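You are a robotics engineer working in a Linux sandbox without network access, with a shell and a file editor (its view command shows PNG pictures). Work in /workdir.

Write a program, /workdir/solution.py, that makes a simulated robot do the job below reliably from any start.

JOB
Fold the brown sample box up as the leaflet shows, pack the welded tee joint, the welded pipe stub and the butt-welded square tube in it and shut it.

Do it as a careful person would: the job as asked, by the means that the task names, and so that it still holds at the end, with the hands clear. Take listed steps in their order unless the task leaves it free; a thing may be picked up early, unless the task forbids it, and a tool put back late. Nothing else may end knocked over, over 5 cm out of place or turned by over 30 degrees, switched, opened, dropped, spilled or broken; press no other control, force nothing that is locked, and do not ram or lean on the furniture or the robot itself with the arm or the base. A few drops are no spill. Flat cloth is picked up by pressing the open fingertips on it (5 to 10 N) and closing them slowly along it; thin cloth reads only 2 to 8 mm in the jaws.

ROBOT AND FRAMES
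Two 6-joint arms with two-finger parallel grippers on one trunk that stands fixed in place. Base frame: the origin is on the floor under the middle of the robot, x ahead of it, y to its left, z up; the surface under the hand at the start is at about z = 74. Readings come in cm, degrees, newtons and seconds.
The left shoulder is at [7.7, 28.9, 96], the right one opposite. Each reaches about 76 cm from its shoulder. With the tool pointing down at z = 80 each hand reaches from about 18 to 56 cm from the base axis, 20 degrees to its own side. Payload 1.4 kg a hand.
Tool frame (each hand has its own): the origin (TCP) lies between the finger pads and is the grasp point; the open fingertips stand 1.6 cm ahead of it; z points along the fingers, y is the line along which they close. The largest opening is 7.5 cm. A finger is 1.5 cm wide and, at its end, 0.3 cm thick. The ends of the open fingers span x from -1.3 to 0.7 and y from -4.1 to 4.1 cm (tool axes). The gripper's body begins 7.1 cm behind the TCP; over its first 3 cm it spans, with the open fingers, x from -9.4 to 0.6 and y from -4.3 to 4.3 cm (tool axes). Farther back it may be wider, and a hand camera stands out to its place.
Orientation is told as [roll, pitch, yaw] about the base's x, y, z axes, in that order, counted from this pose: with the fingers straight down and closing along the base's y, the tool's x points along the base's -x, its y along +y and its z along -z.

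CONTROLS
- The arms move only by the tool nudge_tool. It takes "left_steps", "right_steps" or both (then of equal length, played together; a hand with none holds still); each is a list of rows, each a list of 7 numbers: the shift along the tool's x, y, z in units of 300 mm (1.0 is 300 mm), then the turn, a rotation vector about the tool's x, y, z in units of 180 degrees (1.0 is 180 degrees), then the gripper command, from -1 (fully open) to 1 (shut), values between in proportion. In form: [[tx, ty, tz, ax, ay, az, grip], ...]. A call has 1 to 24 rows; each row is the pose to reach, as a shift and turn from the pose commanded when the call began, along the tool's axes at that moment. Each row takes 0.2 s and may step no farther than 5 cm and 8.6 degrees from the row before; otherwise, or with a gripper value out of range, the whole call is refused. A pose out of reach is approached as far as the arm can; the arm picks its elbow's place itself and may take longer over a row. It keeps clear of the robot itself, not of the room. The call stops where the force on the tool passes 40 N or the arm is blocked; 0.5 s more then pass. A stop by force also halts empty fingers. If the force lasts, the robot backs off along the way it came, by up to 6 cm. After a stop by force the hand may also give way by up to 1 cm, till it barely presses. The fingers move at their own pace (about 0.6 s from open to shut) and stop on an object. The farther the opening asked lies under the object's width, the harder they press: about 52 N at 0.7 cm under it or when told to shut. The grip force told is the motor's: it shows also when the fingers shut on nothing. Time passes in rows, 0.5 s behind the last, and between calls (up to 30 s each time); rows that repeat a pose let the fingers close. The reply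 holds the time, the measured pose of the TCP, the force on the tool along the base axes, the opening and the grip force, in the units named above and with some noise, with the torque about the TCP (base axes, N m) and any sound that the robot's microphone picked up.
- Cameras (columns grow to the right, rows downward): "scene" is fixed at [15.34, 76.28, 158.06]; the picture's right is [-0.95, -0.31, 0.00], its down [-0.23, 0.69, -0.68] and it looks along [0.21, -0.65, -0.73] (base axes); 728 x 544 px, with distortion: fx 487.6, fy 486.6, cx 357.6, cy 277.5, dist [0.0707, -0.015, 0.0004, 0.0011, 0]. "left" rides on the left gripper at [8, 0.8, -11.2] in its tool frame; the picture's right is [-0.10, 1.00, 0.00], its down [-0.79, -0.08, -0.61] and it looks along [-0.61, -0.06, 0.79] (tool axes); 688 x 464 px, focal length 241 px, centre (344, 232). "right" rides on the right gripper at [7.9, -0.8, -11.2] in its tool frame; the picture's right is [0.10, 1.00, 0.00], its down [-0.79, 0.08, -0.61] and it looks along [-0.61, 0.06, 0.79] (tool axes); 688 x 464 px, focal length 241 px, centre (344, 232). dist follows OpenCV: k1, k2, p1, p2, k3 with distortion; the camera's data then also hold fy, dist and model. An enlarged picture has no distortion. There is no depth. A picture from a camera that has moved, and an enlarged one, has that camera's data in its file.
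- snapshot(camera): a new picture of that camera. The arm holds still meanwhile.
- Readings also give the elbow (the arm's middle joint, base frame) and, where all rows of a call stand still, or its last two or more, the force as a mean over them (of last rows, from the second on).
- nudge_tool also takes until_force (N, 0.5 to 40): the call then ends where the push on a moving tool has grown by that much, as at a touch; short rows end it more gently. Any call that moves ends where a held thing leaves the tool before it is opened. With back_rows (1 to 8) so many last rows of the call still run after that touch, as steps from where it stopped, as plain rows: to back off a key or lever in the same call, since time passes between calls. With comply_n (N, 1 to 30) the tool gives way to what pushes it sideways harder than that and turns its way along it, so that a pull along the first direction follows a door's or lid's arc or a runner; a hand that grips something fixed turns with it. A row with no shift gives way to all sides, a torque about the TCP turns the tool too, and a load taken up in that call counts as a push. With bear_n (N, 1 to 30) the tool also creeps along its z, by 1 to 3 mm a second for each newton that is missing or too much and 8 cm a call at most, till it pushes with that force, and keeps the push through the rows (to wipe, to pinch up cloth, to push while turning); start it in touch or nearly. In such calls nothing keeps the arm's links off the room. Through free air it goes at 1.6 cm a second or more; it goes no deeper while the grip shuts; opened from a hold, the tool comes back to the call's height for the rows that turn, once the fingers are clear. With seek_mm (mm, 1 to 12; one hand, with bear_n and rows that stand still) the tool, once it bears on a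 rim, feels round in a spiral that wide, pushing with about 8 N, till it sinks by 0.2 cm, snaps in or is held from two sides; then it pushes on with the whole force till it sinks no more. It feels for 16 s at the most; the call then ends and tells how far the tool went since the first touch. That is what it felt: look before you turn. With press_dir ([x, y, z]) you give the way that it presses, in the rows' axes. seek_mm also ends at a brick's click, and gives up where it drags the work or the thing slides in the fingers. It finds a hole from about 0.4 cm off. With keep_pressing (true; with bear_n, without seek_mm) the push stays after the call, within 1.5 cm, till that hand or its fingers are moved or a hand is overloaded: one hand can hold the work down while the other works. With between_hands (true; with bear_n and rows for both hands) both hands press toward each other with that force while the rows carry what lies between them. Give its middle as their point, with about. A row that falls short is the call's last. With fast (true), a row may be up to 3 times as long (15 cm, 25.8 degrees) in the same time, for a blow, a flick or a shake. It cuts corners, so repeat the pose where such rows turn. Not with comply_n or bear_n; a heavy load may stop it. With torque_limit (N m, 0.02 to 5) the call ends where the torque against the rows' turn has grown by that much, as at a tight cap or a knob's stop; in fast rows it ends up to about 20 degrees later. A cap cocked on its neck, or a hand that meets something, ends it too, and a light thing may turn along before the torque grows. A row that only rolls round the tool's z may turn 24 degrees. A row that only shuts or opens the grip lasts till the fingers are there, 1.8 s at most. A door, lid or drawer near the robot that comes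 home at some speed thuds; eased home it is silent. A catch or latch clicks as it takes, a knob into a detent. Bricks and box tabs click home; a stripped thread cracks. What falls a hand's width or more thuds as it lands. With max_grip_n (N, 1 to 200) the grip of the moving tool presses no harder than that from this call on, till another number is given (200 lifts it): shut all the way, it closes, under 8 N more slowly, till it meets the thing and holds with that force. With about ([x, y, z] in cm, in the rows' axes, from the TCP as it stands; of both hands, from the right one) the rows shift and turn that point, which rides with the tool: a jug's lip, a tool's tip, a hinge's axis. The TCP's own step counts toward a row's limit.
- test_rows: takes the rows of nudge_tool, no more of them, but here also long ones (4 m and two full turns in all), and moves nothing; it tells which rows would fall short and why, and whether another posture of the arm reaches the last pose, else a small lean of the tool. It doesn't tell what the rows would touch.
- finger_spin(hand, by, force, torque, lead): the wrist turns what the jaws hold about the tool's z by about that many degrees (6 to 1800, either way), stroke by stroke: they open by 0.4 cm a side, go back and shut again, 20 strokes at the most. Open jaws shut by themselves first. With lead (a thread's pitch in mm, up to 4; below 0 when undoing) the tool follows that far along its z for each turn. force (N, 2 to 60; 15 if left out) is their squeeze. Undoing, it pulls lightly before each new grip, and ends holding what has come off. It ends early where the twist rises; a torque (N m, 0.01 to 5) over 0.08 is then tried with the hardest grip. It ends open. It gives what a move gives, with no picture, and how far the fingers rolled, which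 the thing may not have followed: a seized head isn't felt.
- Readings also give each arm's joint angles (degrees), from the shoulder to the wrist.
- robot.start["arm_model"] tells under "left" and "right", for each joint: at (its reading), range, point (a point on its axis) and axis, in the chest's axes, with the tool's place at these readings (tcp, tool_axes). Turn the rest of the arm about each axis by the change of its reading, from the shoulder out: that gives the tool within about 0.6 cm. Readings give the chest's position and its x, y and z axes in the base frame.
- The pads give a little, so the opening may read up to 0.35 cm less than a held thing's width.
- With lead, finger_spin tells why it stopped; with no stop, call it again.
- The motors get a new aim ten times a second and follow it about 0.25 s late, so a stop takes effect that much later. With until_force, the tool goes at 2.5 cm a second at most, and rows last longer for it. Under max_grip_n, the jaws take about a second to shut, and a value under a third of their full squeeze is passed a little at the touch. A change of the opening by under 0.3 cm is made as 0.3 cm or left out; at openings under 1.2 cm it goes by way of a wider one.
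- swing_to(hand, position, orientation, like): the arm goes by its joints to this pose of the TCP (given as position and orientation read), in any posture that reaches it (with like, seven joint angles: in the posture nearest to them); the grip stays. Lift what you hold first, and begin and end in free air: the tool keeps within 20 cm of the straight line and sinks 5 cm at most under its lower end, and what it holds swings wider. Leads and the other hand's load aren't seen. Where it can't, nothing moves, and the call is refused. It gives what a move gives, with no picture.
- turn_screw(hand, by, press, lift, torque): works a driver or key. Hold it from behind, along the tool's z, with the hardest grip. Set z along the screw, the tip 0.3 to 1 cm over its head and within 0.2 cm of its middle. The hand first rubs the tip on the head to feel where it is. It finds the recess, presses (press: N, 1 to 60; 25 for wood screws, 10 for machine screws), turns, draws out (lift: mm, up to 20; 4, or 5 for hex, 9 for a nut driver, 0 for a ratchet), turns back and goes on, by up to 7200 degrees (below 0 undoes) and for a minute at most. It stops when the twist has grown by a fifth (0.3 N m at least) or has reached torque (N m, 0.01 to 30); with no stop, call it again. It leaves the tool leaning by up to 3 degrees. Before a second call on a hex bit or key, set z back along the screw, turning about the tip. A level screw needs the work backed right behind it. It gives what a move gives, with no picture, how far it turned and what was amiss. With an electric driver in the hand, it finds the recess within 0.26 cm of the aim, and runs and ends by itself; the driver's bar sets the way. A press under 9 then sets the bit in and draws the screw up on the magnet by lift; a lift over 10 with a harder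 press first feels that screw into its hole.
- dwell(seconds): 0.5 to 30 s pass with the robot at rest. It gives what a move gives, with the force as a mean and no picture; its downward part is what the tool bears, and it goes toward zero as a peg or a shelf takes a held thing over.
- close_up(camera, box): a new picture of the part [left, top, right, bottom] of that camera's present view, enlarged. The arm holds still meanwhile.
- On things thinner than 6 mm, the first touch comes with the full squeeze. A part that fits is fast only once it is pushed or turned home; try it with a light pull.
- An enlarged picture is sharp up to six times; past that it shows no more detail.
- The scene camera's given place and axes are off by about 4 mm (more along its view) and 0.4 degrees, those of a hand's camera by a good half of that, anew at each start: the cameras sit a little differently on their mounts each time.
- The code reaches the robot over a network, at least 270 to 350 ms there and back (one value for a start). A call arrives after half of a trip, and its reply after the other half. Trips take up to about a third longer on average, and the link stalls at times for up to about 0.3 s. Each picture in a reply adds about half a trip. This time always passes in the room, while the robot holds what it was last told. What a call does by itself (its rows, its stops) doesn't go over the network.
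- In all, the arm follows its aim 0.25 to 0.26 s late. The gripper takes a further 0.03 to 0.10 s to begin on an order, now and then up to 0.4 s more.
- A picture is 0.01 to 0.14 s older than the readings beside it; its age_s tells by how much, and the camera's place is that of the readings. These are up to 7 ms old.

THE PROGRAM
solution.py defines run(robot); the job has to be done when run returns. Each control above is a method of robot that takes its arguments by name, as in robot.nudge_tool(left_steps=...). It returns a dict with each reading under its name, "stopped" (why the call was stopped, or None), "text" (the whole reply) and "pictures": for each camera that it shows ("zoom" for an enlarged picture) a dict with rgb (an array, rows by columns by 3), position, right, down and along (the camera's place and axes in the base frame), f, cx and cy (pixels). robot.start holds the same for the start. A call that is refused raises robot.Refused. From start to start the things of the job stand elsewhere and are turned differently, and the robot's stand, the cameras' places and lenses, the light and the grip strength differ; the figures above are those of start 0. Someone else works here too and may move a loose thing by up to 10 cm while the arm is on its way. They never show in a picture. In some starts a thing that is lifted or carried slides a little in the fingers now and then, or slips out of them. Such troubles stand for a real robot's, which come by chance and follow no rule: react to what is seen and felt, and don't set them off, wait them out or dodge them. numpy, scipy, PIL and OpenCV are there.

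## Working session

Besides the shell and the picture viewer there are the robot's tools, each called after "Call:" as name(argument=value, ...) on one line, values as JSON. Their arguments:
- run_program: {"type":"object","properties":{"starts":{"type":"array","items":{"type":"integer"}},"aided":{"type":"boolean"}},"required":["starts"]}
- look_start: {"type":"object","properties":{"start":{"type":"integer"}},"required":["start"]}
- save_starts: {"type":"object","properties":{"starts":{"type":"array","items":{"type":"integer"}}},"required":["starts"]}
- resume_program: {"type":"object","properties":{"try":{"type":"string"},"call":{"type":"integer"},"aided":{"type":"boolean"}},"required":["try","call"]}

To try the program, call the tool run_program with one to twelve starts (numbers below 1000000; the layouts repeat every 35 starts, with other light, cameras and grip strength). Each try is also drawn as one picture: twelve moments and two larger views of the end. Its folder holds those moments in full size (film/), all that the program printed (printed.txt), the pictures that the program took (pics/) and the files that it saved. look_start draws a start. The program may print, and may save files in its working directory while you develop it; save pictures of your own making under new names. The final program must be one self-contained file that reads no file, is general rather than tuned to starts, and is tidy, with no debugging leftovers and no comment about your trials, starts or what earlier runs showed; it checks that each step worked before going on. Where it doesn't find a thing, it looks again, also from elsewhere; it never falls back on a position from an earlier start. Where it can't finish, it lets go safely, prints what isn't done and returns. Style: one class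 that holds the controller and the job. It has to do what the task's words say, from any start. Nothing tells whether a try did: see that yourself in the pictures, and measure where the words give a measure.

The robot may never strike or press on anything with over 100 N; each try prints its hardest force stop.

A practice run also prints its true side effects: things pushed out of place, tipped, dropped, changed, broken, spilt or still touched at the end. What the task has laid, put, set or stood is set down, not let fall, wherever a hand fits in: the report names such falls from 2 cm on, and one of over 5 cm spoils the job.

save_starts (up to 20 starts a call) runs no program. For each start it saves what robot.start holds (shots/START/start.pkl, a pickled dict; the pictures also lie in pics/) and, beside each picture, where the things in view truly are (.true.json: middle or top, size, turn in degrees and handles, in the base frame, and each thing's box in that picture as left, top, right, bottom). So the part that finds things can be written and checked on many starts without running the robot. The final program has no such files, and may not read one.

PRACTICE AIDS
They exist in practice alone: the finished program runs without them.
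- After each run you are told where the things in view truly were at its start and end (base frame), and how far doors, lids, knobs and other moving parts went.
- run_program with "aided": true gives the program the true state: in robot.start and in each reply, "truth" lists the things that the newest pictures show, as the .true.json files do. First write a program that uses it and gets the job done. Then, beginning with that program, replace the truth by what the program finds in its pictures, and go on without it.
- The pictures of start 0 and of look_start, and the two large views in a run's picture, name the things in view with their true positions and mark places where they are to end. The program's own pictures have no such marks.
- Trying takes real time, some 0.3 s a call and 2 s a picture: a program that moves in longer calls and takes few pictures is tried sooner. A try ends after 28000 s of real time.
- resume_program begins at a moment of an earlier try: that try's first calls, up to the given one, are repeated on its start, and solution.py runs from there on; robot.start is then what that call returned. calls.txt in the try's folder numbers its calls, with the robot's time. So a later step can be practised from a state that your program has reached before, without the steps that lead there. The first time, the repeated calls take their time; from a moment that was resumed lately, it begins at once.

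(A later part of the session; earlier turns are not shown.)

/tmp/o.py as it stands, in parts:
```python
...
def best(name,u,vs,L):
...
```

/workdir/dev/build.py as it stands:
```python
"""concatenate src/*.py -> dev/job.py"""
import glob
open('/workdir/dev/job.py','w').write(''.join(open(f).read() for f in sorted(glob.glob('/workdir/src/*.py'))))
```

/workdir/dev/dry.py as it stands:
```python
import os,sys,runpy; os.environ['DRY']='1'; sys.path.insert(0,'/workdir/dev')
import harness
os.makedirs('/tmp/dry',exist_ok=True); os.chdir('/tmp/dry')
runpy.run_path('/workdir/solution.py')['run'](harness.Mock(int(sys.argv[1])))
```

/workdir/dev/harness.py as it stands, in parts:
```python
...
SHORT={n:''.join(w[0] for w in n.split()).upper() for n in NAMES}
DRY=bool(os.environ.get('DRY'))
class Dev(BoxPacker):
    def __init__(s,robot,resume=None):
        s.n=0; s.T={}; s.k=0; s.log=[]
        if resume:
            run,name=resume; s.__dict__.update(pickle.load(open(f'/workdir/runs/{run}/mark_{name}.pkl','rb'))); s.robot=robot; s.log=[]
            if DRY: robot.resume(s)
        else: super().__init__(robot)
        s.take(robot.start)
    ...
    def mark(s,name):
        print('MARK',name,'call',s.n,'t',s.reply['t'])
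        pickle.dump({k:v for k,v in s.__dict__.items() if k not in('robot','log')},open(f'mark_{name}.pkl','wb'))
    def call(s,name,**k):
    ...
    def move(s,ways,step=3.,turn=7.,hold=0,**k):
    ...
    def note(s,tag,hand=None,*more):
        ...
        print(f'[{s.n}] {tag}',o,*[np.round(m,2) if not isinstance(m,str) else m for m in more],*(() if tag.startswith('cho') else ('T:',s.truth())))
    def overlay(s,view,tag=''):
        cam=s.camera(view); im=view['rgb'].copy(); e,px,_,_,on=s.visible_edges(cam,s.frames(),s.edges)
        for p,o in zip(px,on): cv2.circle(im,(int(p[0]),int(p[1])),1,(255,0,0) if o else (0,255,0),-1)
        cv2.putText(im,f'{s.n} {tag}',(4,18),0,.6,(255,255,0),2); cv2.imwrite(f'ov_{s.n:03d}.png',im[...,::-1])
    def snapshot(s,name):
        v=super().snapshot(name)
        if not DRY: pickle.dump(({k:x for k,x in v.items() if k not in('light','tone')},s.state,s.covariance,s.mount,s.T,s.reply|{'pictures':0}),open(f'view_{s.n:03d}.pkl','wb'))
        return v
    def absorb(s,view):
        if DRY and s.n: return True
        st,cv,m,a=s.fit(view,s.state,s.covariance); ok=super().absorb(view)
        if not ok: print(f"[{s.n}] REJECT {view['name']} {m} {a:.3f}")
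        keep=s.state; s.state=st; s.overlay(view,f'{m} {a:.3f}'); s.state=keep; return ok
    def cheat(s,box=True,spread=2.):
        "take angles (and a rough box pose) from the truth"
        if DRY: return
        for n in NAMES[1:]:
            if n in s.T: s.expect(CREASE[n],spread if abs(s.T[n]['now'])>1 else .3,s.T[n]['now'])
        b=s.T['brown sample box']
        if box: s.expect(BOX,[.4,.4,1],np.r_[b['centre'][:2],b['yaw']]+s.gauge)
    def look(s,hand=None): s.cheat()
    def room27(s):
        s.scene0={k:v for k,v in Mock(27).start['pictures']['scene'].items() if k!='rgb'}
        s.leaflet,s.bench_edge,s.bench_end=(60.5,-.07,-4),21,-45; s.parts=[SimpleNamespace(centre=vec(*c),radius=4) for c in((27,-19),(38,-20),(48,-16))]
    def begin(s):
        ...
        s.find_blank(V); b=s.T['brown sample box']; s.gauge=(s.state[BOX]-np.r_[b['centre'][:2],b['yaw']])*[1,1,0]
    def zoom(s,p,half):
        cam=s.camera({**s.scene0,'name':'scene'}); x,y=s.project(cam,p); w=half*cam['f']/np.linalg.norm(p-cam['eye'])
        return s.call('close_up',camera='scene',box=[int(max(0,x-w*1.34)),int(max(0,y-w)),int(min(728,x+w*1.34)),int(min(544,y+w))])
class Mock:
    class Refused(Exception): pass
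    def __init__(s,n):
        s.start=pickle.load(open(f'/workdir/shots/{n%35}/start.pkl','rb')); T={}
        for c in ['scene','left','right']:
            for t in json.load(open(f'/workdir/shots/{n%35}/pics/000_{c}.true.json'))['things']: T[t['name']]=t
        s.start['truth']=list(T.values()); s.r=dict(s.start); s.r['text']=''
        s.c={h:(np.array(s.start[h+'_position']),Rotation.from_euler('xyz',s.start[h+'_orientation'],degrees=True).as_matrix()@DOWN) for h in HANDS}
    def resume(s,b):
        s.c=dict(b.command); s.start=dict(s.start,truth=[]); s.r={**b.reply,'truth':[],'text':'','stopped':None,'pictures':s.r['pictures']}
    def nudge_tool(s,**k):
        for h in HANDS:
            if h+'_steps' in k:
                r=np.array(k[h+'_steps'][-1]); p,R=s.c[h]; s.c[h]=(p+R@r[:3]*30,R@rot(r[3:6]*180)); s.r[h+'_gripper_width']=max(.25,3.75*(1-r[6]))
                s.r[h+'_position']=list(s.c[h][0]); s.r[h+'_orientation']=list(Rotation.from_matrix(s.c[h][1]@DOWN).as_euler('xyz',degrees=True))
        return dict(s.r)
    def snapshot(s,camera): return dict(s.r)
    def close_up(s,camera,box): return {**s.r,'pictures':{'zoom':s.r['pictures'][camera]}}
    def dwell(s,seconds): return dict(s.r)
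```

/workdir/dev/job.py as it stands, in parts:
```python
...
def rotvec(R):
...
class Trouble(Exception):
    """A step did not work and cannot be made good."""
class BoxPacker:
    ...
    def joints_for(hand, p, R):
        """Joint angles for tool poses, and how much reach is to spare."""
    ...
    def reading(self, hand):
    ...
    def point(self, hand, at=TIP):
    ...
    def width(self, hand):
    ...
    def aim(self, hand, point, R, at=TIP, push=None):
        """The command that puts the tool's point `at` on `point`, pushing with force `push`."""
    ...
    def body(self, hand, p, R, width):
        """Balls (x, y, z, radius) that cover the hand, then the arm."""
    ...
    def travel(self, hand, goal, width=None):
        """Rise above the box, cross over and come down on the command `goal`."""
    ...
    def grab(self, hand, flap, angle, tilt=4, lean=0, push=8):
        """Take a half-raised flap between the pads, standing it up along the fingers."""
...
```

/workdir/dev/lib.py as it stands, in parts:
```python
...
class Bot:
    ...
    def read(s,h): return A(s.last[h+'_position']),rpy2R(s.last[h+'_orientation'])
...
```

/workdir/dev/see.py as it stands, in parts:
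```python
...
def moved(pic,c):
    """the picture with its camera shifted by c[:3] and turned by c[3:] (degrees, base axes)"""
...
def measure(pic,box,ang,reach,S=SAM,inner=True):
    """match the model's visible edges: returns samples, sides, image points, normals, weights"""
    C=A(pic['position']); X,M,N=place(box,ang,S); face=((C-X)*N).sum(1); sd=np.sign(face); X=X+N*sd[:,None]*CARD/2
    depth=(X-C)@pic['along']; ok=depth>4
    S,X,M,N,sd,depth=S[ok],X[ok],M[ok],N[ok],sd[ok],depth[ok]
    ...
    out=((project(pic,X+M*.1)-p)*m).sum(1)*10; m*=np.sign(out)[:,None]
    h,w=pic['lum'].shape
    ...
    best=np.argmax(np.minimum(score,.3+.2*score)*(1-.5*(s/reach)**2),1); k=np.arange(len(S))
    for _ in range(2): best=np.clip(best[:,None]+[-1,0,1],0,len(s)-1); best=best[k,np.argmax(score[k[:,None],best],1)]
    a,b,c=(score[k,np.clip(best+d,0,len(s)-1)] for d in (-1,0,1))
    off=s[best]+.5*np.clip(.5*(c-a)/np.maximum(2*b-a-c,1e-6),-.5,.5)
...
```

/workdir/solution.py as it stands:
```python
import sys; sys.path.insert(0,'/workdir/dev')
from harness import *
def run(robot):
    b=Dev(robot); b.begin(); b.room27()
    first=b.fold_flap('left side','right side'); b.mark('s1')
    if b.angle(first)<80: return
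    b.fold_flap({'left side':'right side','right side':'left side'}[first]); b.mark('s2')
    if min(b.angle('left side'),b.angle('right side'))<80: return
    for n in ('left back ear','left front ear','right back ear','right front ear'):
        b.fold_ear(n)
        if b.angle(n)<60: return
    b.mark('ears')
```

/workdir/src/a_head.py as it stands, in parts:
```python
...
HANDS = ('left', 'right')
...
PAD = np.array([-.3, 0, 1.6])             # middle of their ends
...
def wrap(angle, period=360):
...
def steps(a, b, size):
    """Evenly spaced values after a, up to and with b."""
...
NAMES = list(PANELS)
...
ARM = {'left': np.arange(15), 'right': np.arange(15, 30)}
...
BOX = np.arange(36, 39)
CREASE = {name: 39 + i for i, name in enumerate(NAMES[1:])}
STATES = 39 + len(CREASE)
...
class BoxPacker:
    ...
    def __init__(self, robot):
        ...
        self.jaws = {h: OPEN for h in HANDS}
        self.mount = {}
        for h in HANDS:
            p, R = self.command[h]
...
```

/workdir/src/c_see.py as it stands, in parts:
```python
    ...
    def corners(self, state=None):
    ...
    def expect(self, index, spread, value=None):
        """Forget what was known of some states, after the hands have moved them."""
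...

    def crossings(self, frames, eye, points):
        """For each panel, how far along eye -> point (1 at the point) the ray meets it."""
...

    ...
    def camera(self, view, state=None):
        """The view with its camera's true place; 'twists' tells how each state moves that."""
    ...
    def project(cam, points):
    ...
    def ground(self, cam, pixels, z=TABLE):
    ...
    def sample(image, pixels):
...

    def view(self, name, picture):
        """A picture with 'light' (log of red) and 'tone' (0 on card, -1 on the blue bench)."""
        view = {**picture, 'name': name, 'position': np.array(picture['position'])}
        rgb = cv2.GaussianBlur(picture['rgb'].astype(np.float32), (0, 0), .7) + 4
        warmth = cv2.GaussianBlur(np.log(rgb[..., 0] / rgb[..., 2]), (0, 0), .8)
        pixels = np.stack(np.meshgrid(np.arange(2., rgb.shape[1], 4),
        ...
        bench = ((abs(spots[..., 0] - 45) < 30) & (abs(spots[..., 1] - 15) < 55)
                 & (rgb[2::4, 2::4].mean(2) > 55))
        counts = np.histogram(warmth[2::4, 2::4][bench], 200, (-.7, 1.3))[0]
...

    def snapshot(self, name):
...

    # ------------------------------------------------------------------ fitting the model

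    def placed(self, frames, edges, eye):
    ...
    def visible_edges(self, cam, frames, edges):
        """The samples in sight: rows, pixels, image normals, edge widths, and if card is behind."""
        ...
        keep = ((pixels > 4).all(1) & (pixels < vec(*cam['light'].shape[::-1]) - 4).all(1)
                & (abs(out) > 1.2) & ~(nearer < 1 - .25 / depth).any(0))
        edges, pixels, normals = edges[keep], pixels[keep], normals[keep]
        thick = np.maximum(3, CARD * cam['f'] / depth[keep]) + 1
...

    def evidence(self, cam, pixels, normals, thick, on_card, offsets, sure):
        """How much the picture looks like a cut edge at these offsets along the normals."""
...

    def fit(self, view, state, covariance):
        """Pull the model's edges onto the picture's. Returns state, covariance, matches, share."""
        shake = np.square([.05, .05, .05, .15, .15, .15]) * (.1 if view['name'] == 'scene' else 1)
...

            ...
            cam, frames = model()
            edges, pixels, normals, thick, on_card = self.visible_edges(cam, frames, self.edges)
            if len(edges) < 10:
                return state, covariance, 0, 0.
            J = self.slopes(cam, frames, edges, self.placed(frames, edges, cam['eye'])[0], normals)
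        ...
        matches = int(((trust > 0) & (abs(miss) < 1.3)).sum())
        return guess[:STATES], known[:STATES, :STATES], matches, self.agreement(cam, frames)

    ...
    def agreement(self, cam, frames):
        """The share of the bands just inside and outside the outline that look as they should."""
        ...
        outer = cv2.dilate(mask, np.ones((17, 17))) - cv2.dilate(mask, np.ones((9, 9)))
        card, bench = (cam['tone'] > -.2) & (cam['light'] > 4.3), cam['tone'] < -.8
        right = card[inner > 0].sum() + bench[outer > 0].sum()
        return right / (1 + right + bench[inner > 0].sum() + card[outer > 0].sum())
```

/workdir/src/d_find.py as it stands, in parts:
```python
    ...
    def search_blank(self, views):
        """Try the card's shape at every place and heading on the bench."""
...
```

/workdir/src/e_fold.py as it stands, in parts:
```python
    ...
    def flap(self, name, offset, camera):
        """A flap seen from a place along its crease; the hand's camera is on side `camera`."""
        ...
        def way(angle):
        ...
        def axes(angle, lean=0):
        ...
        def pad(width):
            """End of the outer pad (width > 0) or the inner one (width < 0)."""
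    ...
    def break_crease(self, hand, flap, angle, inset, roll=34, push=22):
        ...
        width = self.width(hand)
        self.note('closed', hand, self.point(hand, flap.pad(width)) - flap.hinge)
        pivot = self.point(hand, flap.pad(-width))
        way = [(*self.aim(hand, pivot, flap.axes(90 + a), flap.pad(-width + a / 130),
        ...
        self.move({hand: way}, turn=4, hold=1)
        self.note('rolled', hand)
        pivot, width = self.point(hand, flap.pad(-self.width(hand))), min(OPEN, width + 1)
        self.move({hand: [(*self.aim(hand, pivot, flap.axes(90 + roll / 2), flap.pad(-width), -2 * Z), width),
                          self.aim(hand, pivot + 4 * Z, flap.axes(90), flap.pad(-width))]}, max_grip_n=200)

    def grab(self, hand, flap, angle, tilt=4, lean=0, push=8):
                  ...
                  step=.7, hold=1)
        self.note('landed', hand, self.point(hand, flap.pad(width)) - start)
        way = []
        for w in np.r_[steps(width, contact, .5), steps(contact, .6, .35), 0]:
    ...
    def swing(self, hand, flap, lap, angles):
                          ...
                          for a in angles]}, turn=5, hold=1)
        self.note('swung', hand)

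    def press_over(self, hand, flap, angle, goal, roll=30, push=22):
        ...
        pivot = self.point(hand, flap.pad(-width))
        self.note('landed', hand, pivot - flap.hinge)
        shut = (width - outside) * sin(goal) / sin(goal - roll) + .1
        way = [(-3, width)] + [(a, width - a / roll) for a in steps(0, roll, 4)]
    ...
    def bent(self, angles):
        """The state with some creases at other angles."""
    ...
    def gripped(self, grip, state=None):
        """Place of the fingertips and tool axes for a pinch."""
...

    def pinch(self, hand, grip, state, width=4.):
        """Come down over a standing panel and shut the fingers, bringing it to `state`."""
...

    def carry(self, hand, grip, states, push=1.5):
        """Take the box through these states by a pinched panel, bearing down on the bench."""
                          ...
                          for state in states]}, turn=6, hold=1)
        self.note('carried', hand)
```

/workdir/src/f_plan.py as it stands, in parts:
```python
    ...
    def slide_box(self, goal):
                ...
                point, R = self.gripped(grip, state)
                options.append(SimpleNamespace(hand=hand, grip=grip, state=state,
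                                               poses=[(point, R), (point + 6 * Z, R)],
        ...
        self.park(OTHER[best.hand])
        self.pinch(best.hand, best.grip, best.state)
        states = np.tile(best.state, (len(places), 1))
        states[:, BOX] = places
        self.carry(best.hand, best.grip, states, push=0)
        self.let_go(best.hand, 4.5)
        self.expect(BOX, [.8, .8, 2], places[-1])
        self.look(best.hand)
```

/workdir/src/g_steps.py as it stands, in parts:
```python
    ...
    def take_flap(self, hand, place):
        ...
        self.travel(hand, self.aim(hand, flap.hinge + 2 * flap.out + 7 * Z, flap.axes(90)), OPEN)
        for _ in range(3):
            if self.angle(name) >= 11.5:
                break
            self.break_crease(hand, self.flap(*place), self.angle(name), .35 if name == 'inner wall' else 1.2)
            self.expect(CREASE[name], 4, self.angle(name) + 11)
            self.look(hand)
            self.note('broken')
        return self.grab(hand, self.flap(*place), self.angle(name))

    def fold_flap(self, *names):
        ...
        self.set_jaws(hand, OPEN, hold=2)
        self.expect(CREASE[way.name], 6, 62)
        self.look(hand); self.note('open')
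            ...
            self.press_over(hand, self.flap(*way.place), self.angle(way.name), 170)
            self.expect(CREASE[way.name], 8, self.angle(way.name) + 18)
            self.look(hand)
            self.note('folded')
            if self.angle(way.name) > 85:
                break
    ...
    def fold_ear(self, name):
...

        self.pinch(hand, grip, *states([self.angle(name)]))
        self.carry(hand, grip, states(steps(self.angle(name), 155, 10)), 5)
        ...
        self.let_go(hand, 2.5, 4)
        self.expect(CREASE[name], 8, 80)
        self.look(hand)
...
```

```bash
cd /workdir; python3 - <<'E'
s=open('src/c_see.py').read()
s=s.replace('''        view = {**picture, 'name': name, 'position': np.array(picture['position'])}
''','''        view = {**picture, 'name': name, 'position': np.array(picture['position'])}
        view['clear'] = self.clear_of_arms(self.camera(view))
''')
s=s.replace('''    def view(self, name, picture):''','''    def clear_of_arms(self, cam):
        """Mask of the pixels that the robot's arms do not hide."""
        mask = np.ones(cam['rgb'].shape[:2], np.uint8)
        for hand in HANDS:
            balls = self.body(hand, *self.reading(hand), self.width(hand))
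            local = (balls[:, :3] - cam['eye']) @ cam['axes']
            ahead = local[:, 2] > np.maximum(2 * balls[:, 3], .5 * np.linalg.norm(local, axis=1))
            radii = cam['f'] * balls[ahead, 3] / local[ahead, 2]
            for pixel, radius in zip(self.project(cam, balls[ahead, :3]), radii):
                cv2.circle(mask, (int(pixel[0]), int(pixel[1])), int(radius), 0, -1)
        return mask

    def view(self, name, picture):''')
s=s.replace('''                 & (rgb[2::4, 2::4].mean(2) > 55))''','''                 & (rgb[2::4, 2::4].mean(2) > 55) & (view['clear'][2::4, 2::4] > 0))''')
s=s.replace('''    # ------------------------------------------------------------------ fitting the model
''','''    def close_up(self, points, margin=15):
        """The scene camera's enlarged picture of what lies round these points."""
        pixels = self.project(self.camera(self.scene), points)
        size = self.scene['rgb'].shape[1::-1]
        box = np.clip([pixels.min(0) - margin, pixels.max(0) + margin], 0, size)
        reply = self.call('close_up', camera='scene', box=box.astype(int).ravel().tolist())
        return self.view('scene', reply['pictures']['zoom'])

    # ------------------------------------------------------------------ fitting the model
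''')
s=s.replace("""                & (abs(out) > 1.2) & ~(nearer < 1 - .25 / depth).any(0))""","""                & (abs(out) > 1.2) & ~(nearer < 1 - .25 / depth).any(0)
                & (self.sample(cam['clear'], pixels) > 0))""")
s=s.replace("def fit(self, view, state, covariance):","def fit(self, view, state, covariance, samples):").replace("self.visible_edges(cam, frames, self.edges)\n            if len(edges) < 10:\n                return state, covariance, 0, 0.","self.visible_edges(cam, frames, samples)\n            if len(edges) < 6:\n                return state, covariance, 0, 0")
s=s.replace("""        return guess[:STATES], known[:STATES, :STATES], matches, self.agreement(cam, frames)""","""        return guess[:STATES], known[:STATES, :STATES], matches, len(edges)""")
s=s.replace("Returns state, covariance, matches, share.","Returns state, covariance, matches, tries.")
s=s.replace("""        card, bench = (cam['tone'] > -.2) & (cam['light'] > 4.3), cam['tone'] < -.8
""","""        x, y, _ = np.moveaxis(self.ground(cam, np.indices(mask.shape)[::-1].T.swapaxes(0, 1) + .5), -1, 0)
        card = (cam['tone'] > -.2) & (cam['light'] > 4.3) & (cam['clear'] > 0)
        bench = (cam['tone'] < -.8) & (cam['clear'] > 0)
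""".replace("""        x, y, _ = np.moveaxis(self.ground(cam, np.indices(mask.shape)[::-1].T.swapaxes(0, 1) + .5), -1, 0)
""",""))
open('src/c_see.py','w').write(s)
s=open('src/d_find.py').read()
a=s.index("    def absorb(")
s=s[:a]+'''    def absorb(self, view, samples):
        """Fit the model to a picture, and keep the result if the picture bears it out."""
        state, covariance, matches, tries = self.fit(view, self.state, self.covariance, samples)
        good = matches >= max(6, .4 * tries)
        if good:
            self.state, self.covariance = state, covariance
        return matches * good

    def find_blank(self, views):
        self.search_blank(views)
        return sum(self.absorb(view, self.edges) > 40 for view in views) >= 2

    def support(self, cams, state, samples):
        """How well the pictures show these edges where the state puts them."""
        frames, total = self.frames(state), 0
        for cam in cams:
            _, pixels, normals, thick, on_card = self.visible_edges(cam, frames, samples)
            if len(pixels):
                score = self.evidence(cam, pixels, normals, thick, on_card, np.arange(-2, 2.1, .5)[None], True)
                total += (np.minimum(score.max(1) / .2, 1) - np.where(on_card, .25, .4)).sum()
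        return total

    def scan(self, cams, name, samples):
        """Try a crease at all the angles that it may have, and take the one that shows best."""
        index = CREASE[name]
        expected, spread = self.state[index], np.sqrt(self.covariance[index, index])
        angles = np.arange(max(-6, expected - 3 * spread), min(150, expected + 3 * spread), 2)
        scores = [self.support(cams, self.bent({name: a}), samples) for a in angles]
        scores = gaussian_filter1d(np.array(scores, float), .8) - 1.5 * ((angles - expected) / spread) ** 2
        self.expect(index, 3, angles[np.argmax(scores)])

    def track(self, views):
        """Bring the model up to date: first the box's place, then each crease that was moved."""
        doubtful = np.diag(self.covariance)[BOX[-1] + 1:] > 3.5 ** 2

        def loose():
            return (self.carried_by & doubtful).any(1)[self.edges[:, 0].astype(int)]

        unknown = loose()
        matches = [self.absorb(view, self.edges[~unknown]) for view in views]
        cams = [self.camera(view) for view in views]
        for i in np.flatnonzero(doubtful):
            doubtful[i] = False
            own = self.carried_by[self.edges[:, 0].astype(int), i] & ~loose()
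            self.scan(cams, NAMES[i + 1], self.edges[own])
        for view in views:
            self.absorb(view, self.edges[unknown])
        return matches

    def look(self, hand):
        """See where the box and its flaps are, and where the hand is beside them."""
        self.covariance[ARM[hand][:9], ARM[hand][:9]] += np.square([.05] * 3 + [.2] * 3 + [.08] * 3)
        views = [self.close_up(self.corners()), self.snapshot(hand)]
        return self.track(views)

'''
open('src/d_find.py','w').write(s)
s=open('src/a_head.py').read()
s=s.replace("""        self.mount = {}
""","""        self.scene = {**start['pictures']['scene'], 'name': 'scene'}
        self.mount = {}
""")
open('src/a_head.py','w').write(s)
s=open('dev/harness.py').read()
a=s.index("    def overlay("); b=s.index("    def cheat(")
s=s[:a]+'''    def overlay(s,view,tag=''):
        cam=s.camera(view); im=view['rgb'].copy(); e,px,_,_,on=s.visible_edges(cam,s.frames(),s.edges)
        for p,o in zip(px,on): cv2.circle(im,(int(p[0]),int(p[1])),1,(255,0,0) if o else (0,255,0),-1)
        cv2.putText(im,tag,(4,18),0,.6,(255,255,0),2); return im[...,::-1]
    def errors(s):
        b=s.T.get('brown sample box')
        if not b or not hasattr(s,'gauge'): return np.zeros(3),{}
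        d=s.state[BOX]-s.gauge-np.r_[b['centre'][:2],b['yaw']]; d[2]=wrap(d[2])
        return d,{n:s.angle(n)-s.T[n]['now'] for n in NAMES[1:] if n in s.T}
    def track(s,views):
        if DRY: return [100]*len(views)
        pickle.dump(([{k:x for k,x in v.items() if k not in('light','tone')} for v in views],{k:v for k,v in s.__dict__.items() if k not in('robot','log','scene')}|{'reply':s.reply|{'pictures':0}}),open(f'view_{s.n:03d}.pkl','wb'))
        t=time.process_time(); m=super().track(views); t=time.process_time()-t; d,e=s.errors()
        cv2.imwrite(f'ov_{s.n:03d}.png',np.hstack([cv2.resize(i,(i.shape[1]*464//i.shape[0],464)) for i in (s.overlay(v,f'{s.n}') for v in views)]))
        bad=abs(d[:2]).max()>.9 or abs(d[2])>2.5 or any(abs(x)>9 for x in e.values())
        if bad or VERBOSE: print(f'[{s.n}] look {m}',np.round(d,1),*[f'{SHORT[n]}{x:+.0f}' for n,x in e.items() if abs(x)>2.5],'BAD'*int(bad))
        if bad and FIX: s.cheat()
        return m
'''+s[b:]
s=s.replace("    def look(s,hand=None): s.cheat()\n","").replace("DRY=bool","VERBOSE=FIX=True\nDRY=bool")
a=s.index("    def zoom("); b=s.index("class Mock")
s=s[:a]+s[b:]
s=s.replace("        s.scene0={k:v for k,v in Mock(27).start['pictures']['scene'].items() if k!='rgb'}\n","")
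s=s.replace("def close_up(s,camera,box): return {**s.r,'pictures':{'zoom':s.r['pictures'][camera]}}","def close_up(s,camera,box): return {**s.r,'pictures':{**s.r['pictures'],'zoom':s.r['pictures'][camera]}}")
s=s.replace("""        if DRY: robot.resume(s)""","""        if DRY: robot.resume(s)""")
s=s.replace("for k,v in s.__dict__.items() if k not in('robot','log')},open(f'mark","for k,v in s.__dict__.items() if k not in('robot','log')}|{'reply':s.reply|{'pictures':{}}},open(f'mark")
open('dev/harness.py','w').write(s)
s=open('src/g_steps.py').read()
s=s.replace("""        for _ in range(3):
            if self.angle(name) >= 11.5:""","""        self.look(hand)
        for _ in range(3):
            if self.angle(name) >= 11.5:""")
s=s.replace("self.expect(CREASE[name], 4, self.angle(name) + 11)","self.moved(.5, {name: (self.angle(name) + 11, 8)})")
s=s.replace("self.expect(CREASE[way.name], 6, 62)","self.moved(.8, {way.name: (58, 25)})")
s=s.replace("self.expect(CREASE[way.name], 8, self.angle(way.name) + 18)","self.moved(.4, {way.name: (self.angle(way.name) + 12, 12)})")
s=s.replace("if self.angle(way.name) > 85:","if self.angle(way.name) > 80:")
s=s.replace("self.expect(CREASE[name], 8, 80)","self.moved(.6, {name: (75, 30), side: (self.angle(side), 3)})")
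s=s.replace("""        self.pinch(hand, grip, *states([self.angle(name)]))""","""        self.pinch(hand, grip, {side: way.stand})""")
open('src/g_steps.py','w').write(s)
s=open('src/c_see.py').read()
s=s.replace('''    def crossings(''','''    def moved(self, by, creases=None):
        """The box may have slid so far, and these creases stand at about (angle, spread)."""
        self.covariance[BOX, BOX] += np.square([by, by, 3 * by])
        for name, (angle, spread) in (creases or {}).items():
            self.expect(CREASE[name], spread, angle)

    def crossings(''')
open('src/c_see.py','w').write(s)
s=open('src/e_fold.py').read()
a=s.index("    def pinch("); b=s.index("    def carry(")
s=s[:a]+'''    def pinch(self, hand, grip, angles, width=4.):
        """Come down over a standing panel and shut the fingers, bringing creases to `angles`."""
        def ends():
            return self.gripped(grip)[0], *self.gripped(grip, self.bent(angles))

        here, there, R = ends()
        self.travel(hand, self.aim(hand, here - 5.5 * R[:, 2], R, PAD), width)
        self.look(hand)
        here, there, R = ends()
        self.move({hand: [self.aim(hand, here - back * R[:, 2], R, PAD) for back in (3.5, 0)]}, step=1.5, hold=1)
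        self.move({hand: [(*self.aim(hand, here + (there - here) * t, R, PAD), width * (1 - t))
                          for t in steps(0, 1, .2)]}, hold=3)
        self.note('pinched', hand)

'''+s[b:]
s=s.replace("""        self.note('closed', hand, self.point(hand, flap.pad(width)) - flap.hinge)
""","""        self.note('closed', hand, self.point(hand, flap.pad(width)) - flap.hinge); self.peek(hand)
""").replace("""        self.note('rolled', hand)
""","""        self.note('rolled', hand); self.peek(hand)
""")
s=s.replace("self.aim(hand, pivot + 4 * Z, flap.axes(90), flap.pad(-width))]","self.aim(hand, pivot + 6 * Z, flap.axes(90), flap.pad(-width))]")
s=s.replace("""        self.note('landed', hand, self.point(hand, flap.pad(width)) - start)
""","").replace("""        self.note('landed', hand, pivot - flap.hinge)
""","").replace("        self.note('swung', hand)\n","").replace("        self.note('carried', hand)\n","")
open('src/e_fold.py','w').write(s)
s=open('src/f_plan.py').read()
s=s.replace("state=state,","state=state, angles={name: angle},").replace("self.pinch(best.hand, best.grip, best.state)","self.pinch(best.hand, best.grip, best.angles)")
s=s.replace("""        states = np.tile(best.state, (len(places), 1))
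""","""        places = np.linspace(self.state[BOX], places[-1], 12)
        states = np.tile(self.bent(best.angles), (len(places), 1))
""")
s=s.replace("""        self.expect(BOX, [.8, .8, 2], places[-1])
""","""        self.state[BOX] = places[-1]
        self.moved(1)
""")
open('src/f_plan.py','w').write(s)
s=open('dev/harness.py').read()
s=s.replace("    def cheat(","    def peek(s,hand):\n        if s.peeking and not DRY: s.call('snapshot',camera=hand)\n    peeking=False\n    def cheat(")
open('dev/harness.py','w').write(s)
E
sed -i 's/b=Dev(robot); b.begin(); b.room27()/b=Dev(robot); b.begin(); b.room27(); b.peeking=True/; s/<80: return/<78: return/' solution.py; python3 dev/dry.py 27
```

```text
[0] chose  left ('left side', 5, 1) 7.76
MARK s1 call 51 t 0.0
[51] choose  3.63 9.0 [37.5 19.   7. ]
[61] choose  9.0 9.0 [37.5 19.   7. ]
[61] chose  left ('right side', 0, -1) 9.0
MARK s2 call 111 t 0.0
[111] choose  8.71 8.71 [37.5 19.   7. ]
[111] chose  left (-1, 87) 8.71
[124] choose  9.0 9.0 [37.5 19.   7. ]
[124] chose  left (1, 87) 9.0
[136] choose  9.0 9.0 [37.5 19.   7. ]
[136] chose  left (-1, 87) 9.0
[148] choose  -2.01 8.86 [37.5 25.  -7. ]
[158] choose  8.86 8.86 [37.5 25.  -7. ]
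[158] chose  left (1, 87) 8.86
MARK ears call 171 t 0.0
```

```bash
cd /workdir; python3 - <<'E'
s=open('src/g_steps.py').read()
s=s.replace("""        return self.grab(hand, self.flap(*place), self.angle(name))
""","""        if self.angle(name) < 9:
            raise Trouble('not broken')
        lap = self.grab(hand, self.flap(*place), self.angle(name))
        if self.width(hand) < .12:
            raise Trouble('missed')
        return lap
""").replace("for _ in range(3):\n            if self.angle(name) >= 11.5","for _ in range(2):\n            if self.angle(name) >= 11.5")
open('src/g_steps.py','w').write(s)
E
python3 dev/dry.py 27 | tail -1
```

```text
MARK ears call 171 t 0.0
```

Call:
run_program(starts=[27], aided=true)

```text
start 27: the program crashed; ended at 140 s after 71 calls; force stops 0; side effects: none; picture: runs/048_start27/film.png
truly, at the start (base frame, cm): brown sample box middle [42.6, 14.8, 74.1], turned 8.0 degrees; welded tee joint middle [27.0, -19.1, 75.3], turned 24.0 degrees; brown sample box inside top [42.5, 15.0, 74.3], turned 8.0 degrees; welded pipe stub middle [38.2, -19.8, 75.3], turned 172.0 degrees; butt-welded square tube middle [48.7, -13.4, 75.2], turned 116.0 degrees; brown sample box inner wall middle [44.8, -2.3, 74.1], turned to -0.0 degrees (shut 90.0, open 0.0); brown sample box left front ear middle [31.4, 2.0, 74.1], turned to -0.0 degrees (shut 90.0, open 0.0); brown sample box wall top middle [44.4, 0.7, 74.1], turned to -0.0 degrees (shut 90.0, open 0.0); brown sample box left side middle [29.9, 13.2, 74.1], turned to 0.0 degrees (shut 90.0, open 0.0); brown sample box front wall middle [44.1, 3.6, 74.1], turned to -0.0 degrees (shut 90.0, open 0.0); brown sample box left back ear middle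 [28.4, 24.3, 74.1], turned to 0.0 degrees (shut 90.0, open 0.0); brown sample box back wall middle [41.1, 26.1, 74.1], turned to -0.0 degrees (shut 90.0, open 0.0); brown sample box right front ear middle [56.7, 5.4, 74.1], turned to -0.0 degrees (shut 90.0, open 0.0); brown sample box left lid wing middle [27.9, 35.6, 74.1], turned to 0.0 degrees (shut 90.0, open 0.0); brown sample box right side middle [55.3, 16.5, 74.1], turned to 0.0 degrees (shut 90.0, open 0.0); brown sample box lid middle [39.6, 36.8, 74.1], turned to 0.0 degrees (shut 90.0, open 0.0)
truly, at the end (base frame, cm): brown sample box middle [36.2, 19.0, 74.2], turned 5.0 degrees; welded tee joint middle [27.0, -19.1, 75.3], turned 24.0 degrees; brown sample box inside top [36.2, 19.1, 74.3], turned 5.0 degrees; welded pipe stub middle [38.2, -19.8, 75.3], turned 172.0 degrees; butt-welded square tube middle [48.7, -13.4, 75.2], turned 116.0 degrees; brown sample box right side middle [49.0, 20.1, 74.6], turned to 8.9 degrees (shut 90.0, open 0.0); brown sample box right back ear middle [48.0, 31.3, 74.6], turned to 0.1 degrees (shut 90.0, open 0.0); brown sample box right front ear middle [49.9, 8.9, 74.6], turned to 0.2 degrees (shut 90.0, open 0.0); brown sample box back wall middle [35.2, 30.3, 74.2], turned to -0.0 degrees (shut 90.0, open 0.0); brown sample box front wall middle [37.2, 7.7, 74.2], turned to 0.2 degrees (shut 90.0, open 0.0); brown sample box wall top middle [37.5, 4.7, 74.2], turned to -0.0 degrees (shut 90.0, open 0.0); sample box leaflet middle [69.3, 19.0, 87.3], turned -86.0 degrees; brown sample box inner wall middle [37.7, 1.8, 74.2], turned to -0.0 degrees (shut 90.0, open 0.0); brown sample box right lid wing middle [46.0, 42.4, 74.2], turned to 0.6 degrees (shut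 90.0, open 0.0); brown sample box left side middle [25.5, 18.0, 76.8], turned to 77.5 degrees (shut 90.0, open 0.0); brown sample box lid middle [34.3, 41.0, 74.1], turned to 0.0 degrees (shut 90.0, open 0.0)
truly, parts that move: brown sample box inner wall turns from 90 (shut) to 0 (open) degrees: -0 at the start, -0 to -0 on the way, -0 at the end; brown sample box left front ear turns from 90 (shut) to 0 (open) degrees: -0 at the start, -16.8 to -0 on the way, -2.1 at the end; brown sample box wall top turns from 90 (shut) to 0 (open) degrees: -0 at the start, -0 to -0 on the way, -0 at the end; brown sample box left side turns from 90 (shut) to 0 (open) degrees: 0 at the start, 0 to 143 on the way, 77.5 at the end; brown sample box front wall turns from 90 (shut) to 0 (open) degrees: -0 at the start, -0 to 0.3 on the way, 0.2 at the end; brown sample box left back ear turns from 90 (shut) to 0 (open) degrees: 0 at the start, -16.7 to 0.1 on the way, -2.1 at the end; brown sample box back wall turns from 90 (shut) to 0 (open) degrees: -0 at the start, -0 to 0.7 on the way, -0 at the end; brown sample box right front ear turns from 90 (shut) to 0 (open) degrees: -0 at the start, -0 to 0.2 on the way, 0.2 at the end
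[0] chose  left ('left side', 5, 1) 7.76
[4] look [305, 178] [ 0.  -0.  -0.6] 
[10] closed w6.40 g8 F[-6 -2 22] [-5.46 -0.81 -0.04] T:  |42.5,14.8,8
[12] rolled w5.04 g0 F[-8  0 17] T: LS=16 |43.0,14.9,8
[16] look [239, 81] [ 0.  -0.1 -0.6] 
[16] broken  T: LS=15 |43.0,14.9,8
[19] grabbed w0.27 g20 F[-2  0  1] 1.19 T: LS=82 |43.4,15.0,8
[23] look [230, 81] [ 0.  -0.  -0.4] 
[23] open  T: LS=57 |43.4,15.0,8
[30] over w1.29 g6 F[-4 -1 21] [2.14 0.16 0.23] T: LS=137 LFE=-6 LBE=-6 |43.4,15.0,8
[33] look [236, 96] [ 0.  -0.1 -0.5] 
[33] folded  T: LS=76 |43.5,15.1,8
[40] over w1.63 g7 F[-4  0 22] [2.95 0.38 0.3 ] T: LS=142 LFE=-17 LBE=-17 |43.5,15.1,8
[43] look [230, 97] [ 0.  -0.1 -0.6] 
[43] folded  T: LS=83 LFE=-2 LBE=-2 |43.7,15.2,8
MARK s1 call 43 t 87.2
[43] choose  -0.88 8.99 [37.5 19.   7. ]
[46] look [277, 95] [ 0.  -0.1 -0.6] 
[48] pinched w0.21 g52 F[ 1 -1  0] T: LS=78 LFE=-2 LBE=-2 |43.8,15.2,8
[53] look [249, 100] [ 0.1  0.  -0.1] LS+5 
[53] choose  8.91 8.91 [37.74 18.89  6.94]
[53] chose  left ('right side', 0, -1) 8.91
[56] look [251, 127] [ 0.2  0.  -0. ] LS+5 
[62] closed w6.06 g14 F[ 5  0 22] [ 4.34  0.61 -0.38] T: LS=78 LFE=-2 LBE=-2 |38.2,18.5,7
STOPPED 64 stopped in row 14 (left hand): the arm was blocked (hand on something 
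[64] rolled w4.90 g0 F[ 2  0 -1] T: LS=78 LFE=-2 LBE=-2 RS=12 |38.1,18.5,7
[68] look [180, 66] [ 0.1  0.  -0.2] LS+5 
[68] broken  T: LS=78 LFE=-2 LBE=-2 RS=12 |38.0,18.5,7
[71] grabbed w0.00 g40 F[3 1 0] 1.27 T: LS=78 LFE=-2 LBE=-2 RS=9 |36.2,19.0,5
Traceback (most recent call last):
  File "solution.py", line 7, in run
    b.fold_flap({'left side':'right side','right side':'left side'}[first]); b.mark('s2')
    ~~~~~~~~~~~^^^^^^^^^^^^^^^^^^^^^^^^^^^^^^^^^^^^^^^^^^^^^^^^^^^^^^^^^^^^
  File "/workdir/dev/job.py", line 1076, in fold_flap
    lap = self.take_flap(hand, way.place)
  File "/workdir/dev/job.py", line 1069, in take_flap
    raise Trouble('missed')
job.Trouble: missed
```

```bash
cd /workdir; ls runs/048_start27/pics | grep png | tr '\n' ' '; python3 - <<'E'
import cv2,numpy as np
d='runs/048_start27/'
a=[cv2.imread(d+f'ov_{n:03d}.png') for n in (43,56)]
a=[cv2.resize(i,(1376,464*1376//i.shape[1])) for i in a]
import glob
p=[cv2.imread(glob.glob(d+f'pics/{n:03d}_left.png')[0]) for n in (63,65)]
cv2.imwrite('pics/m.png',np.vstack(a+[np.hstack(p)]))
E
```

```text
000_left.png 000_right.png 000_scene.png 004_zoom.png 005_left.png 014_left.png 016_left.png 019_zoom.png 020_left.png 028_zoom.png 029_left.png 042_zoom.png 043_left.png 055_zoom.png 056_left.png 058_zoom.png 059_left.png 067_zoom.png 068_left.png 071_zoom.png 072_left.png 081_left.png 083_left.png 086_zoom.png 087_left.png Traceback (most recent call last):
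  File "<stdin>", line 6, in <module>
IndexError: list index out of range
```

View /workdir/pics/m.png

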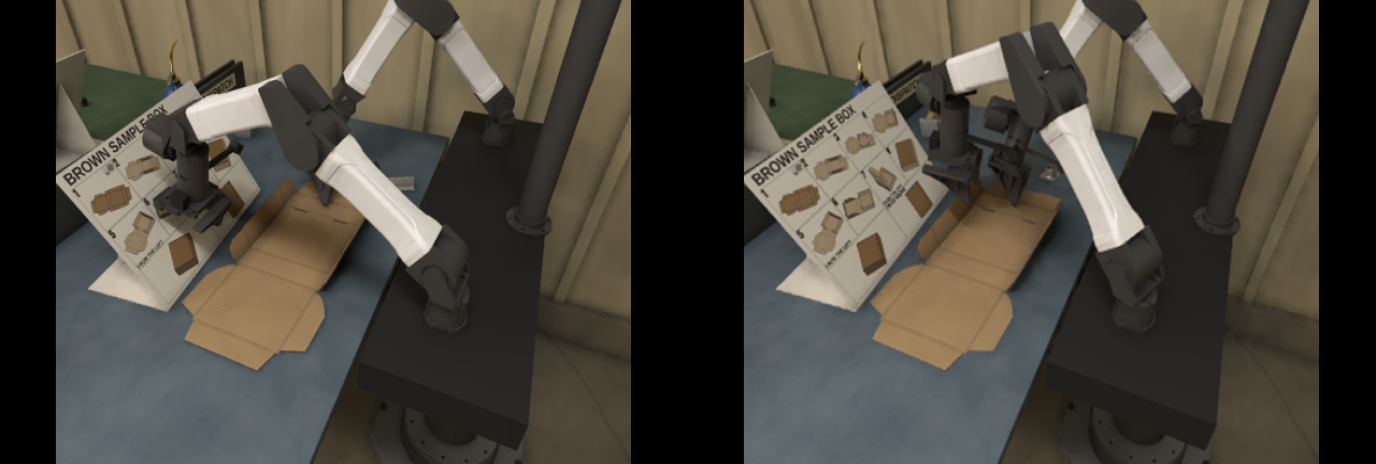

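```bash
cd /workdir; python3 - <<'E'
import cv2,numpy as np
d='runs/048_start27/'
a=[cv2.imread(d+f'ov_{n:03d}.png') for n in (43,56)]
a=[cv2.resize(i,(1376,464*1376//i.shape[1])) for i in a]
p=[cv2.imread(d+f'pics/{n:03d}_left.png') for n in (81,83)]
cv2.imwrite('pics/m.png',cv2.resize(np.vstack(a+[np.hstack(p)]),None,fx=.85,fy=.85,interpolation=cv2.INTER_AREA))
E
sed -n 60,72p runs/048_start27/calls.txt
```

```text
60 117.1 s nudge_tool
61 119.7 s nudge_tool
62 122.2 s nudge_tool
63 122.5 s snapshot
64 127.0 s nudge_tool
65 127.4 s snapshot
66 129.8 s nudge_tool
67 130.2 s close_up
68 130.8 s snapshot
69 132.7 s nudge_tool
70 135.2 s nudge_tool
71 140.1 s nudge_tool
```

View /workdir/pics/m.png

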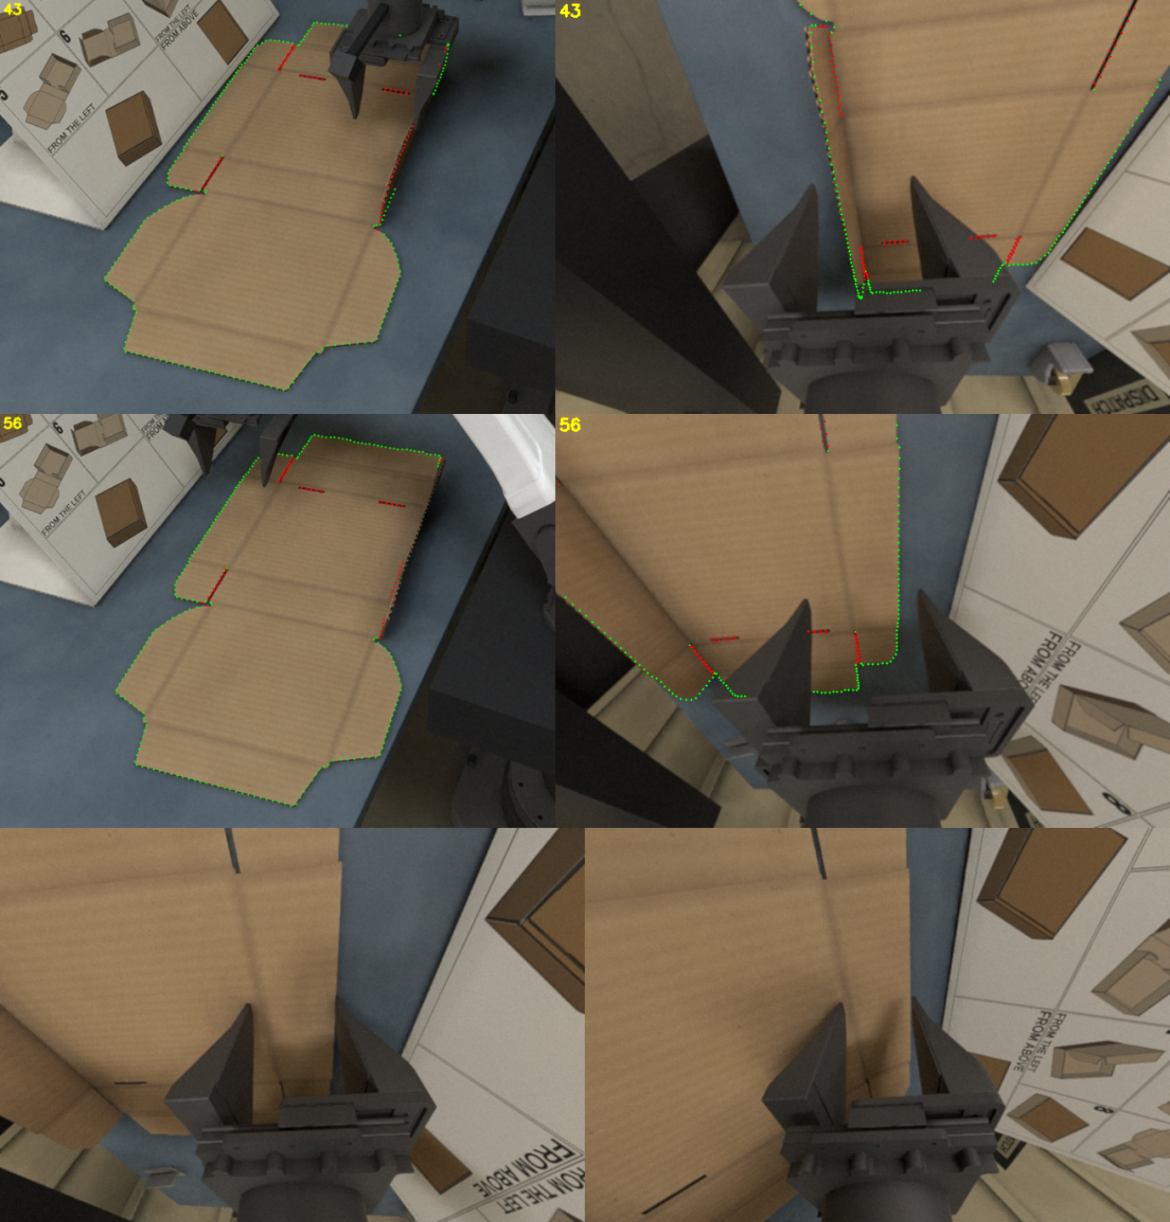

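```bash
cd /workdir
cat > /tmp/t.py <<'E'
import os,sys; os.environ['DRY']='1'; sys.path.insert(0,'/workdir/dev')
from harness import *
b=Dev(Mock(27),('048_start27','s1'))
for name,off,cam,box in(('left side',5,1,(42.3,15,8)),('right side',0,-1,(37.7,18.9,7)),('right side',0,-1,(35,18.9,7))):
    b.state[BOX]=box; f=b.flap(name,off,cam)
    for a,k,bias in((0,1,5),(14,1,5),(24,.88,5),(34,.77,5),(34,.77,0),(34,.6,0)):
        piv=f.hinge-f.out; at=f.pad(-6); R=f.axes(90+a); F=(-22*Z-bias*f.out)*k
        p0,R0=b.aim('left',piv,R,at); p,R1=b.aim('left',piv,R,at,F)
        print(name,a,k,bias,np.linalg.norm(p-p0).round(1),np.linalg.norm(rotvec(R0.T@R1)).round(1),(b.joints_for('left',p,R1)[0]-b.joints_for('left',p0,R0)[0]).round(0),b.joints_for('left',p,R1)[0].round(0))
E
python3 /tmp/t.py; grep -h "blocked" runs/0*/printed.txt | cut -c1-200 | sort | uniq -c | sort -rn | head -3
```

```text
left side 0 1 5 2.5 3.4 [-1.  4.  1. -6. -3. -1.] [ 30.  33. 127.  23.  85. -50.]
left side 14 1 5 4.8 8.4 [ -1.   4.   1. -12.  -0.  -2.] [ 25.  41. 112.  35.  80. -57.]
left side 24 0.88 5 6.4 12.2 [ -0.   3.   0. -15.   1.  -3.] [ 23.  48. 100.  46.  78. -61.]
left side 34 0.77 5 7.5 14.8 [ -0.   3.   0. -17.   2.  -3.] [ 20.  56.  87.  58.  75. -66.]
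left side 34 0.77 0 5.5 8.6 [  0.   4.   1. -12.   0.  -2.] [ 21.  57.  88.  62.  73. -65.]
left side 34 0.6 0 4.3 6.7 [-0.  3.  1. -9.  0. -2.] [ 21.  56.  88.  65.  73. -65.]
right side 0 1 5 9.1 13.8 [ 1.  7.  4.  1. -5.  1.] [ 17.  68.  69.  60.  83. -63.]
right side 14 1 5 12.0 21.5 [ 1.  7.  5.  8. -7.  2.] [ 19.  56.  94.  42.  87. -60.]
right side 24 0.88 5 12.5 23.0 [ 0.  6.  4. 11. -8.  3.] [ 21.  49. 107.  28.  92. -59.]
right side 34 0.77 5 12.4 23.0 [ 0.  6.  4. 13. -7.  3.] [ 23.  46. 118.  13.  97. -60.]
right side 34 0.77 0 9.6 17.0 [-0.  5.  3.  8. -6.  2.] [ 22.  45. 117.   8.  98. -60.]
right side 34 0.6 0 7.5 13.3 [ 0.  4.  2.  6. -5.  2.] [ 22.  44. 116.   6. 100. -61.]
right side 0 1 5 8.5 13.3 [ 1.  7.  4.  1. -5.  1.] [ 18.  62.  81.  54.  83. -62.]
right side 14 1 5 11.4 20.8 [ 1.  7.  5.  8. -7.  2.] [ 20.  51. 102.  38.  87. -59.]
right side 24 0.88 5 11.9 22.3 [ 0.  6.  4. 11. -8.  3.] [ 22.  45. 114.  24.  92. -58.]
right side 34 0.77 5 11.8 22.2 [ 0.  5.  4. 12. -8.  3.] [ 24.  42. 125.   9.  98. -58.]
right side 34 0.77 0 9.0 16.4 [ 0.  5.  3.  8. -6.  2.] [ 24.  41. 124.   5.  99. -59.]
right side 34 0.6 0 7.0 12.7 [ 0.  4.  2.  6. -5.  2.] [ 24.  40. 123.   3. 100. -59.]
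      1 STOPPED stopped in row 3 (left hand): the arm was blocked (hand on something outside); the commanded pose is now the measured one
      1 STOPPED stopped in row 24 (right hand): the arm was blocked (hand on something outside); the commanded pose is now the measured one
      1 STOPPED 68 stopped in row 14 (left hand): the arm was blocked (hand on something 
```

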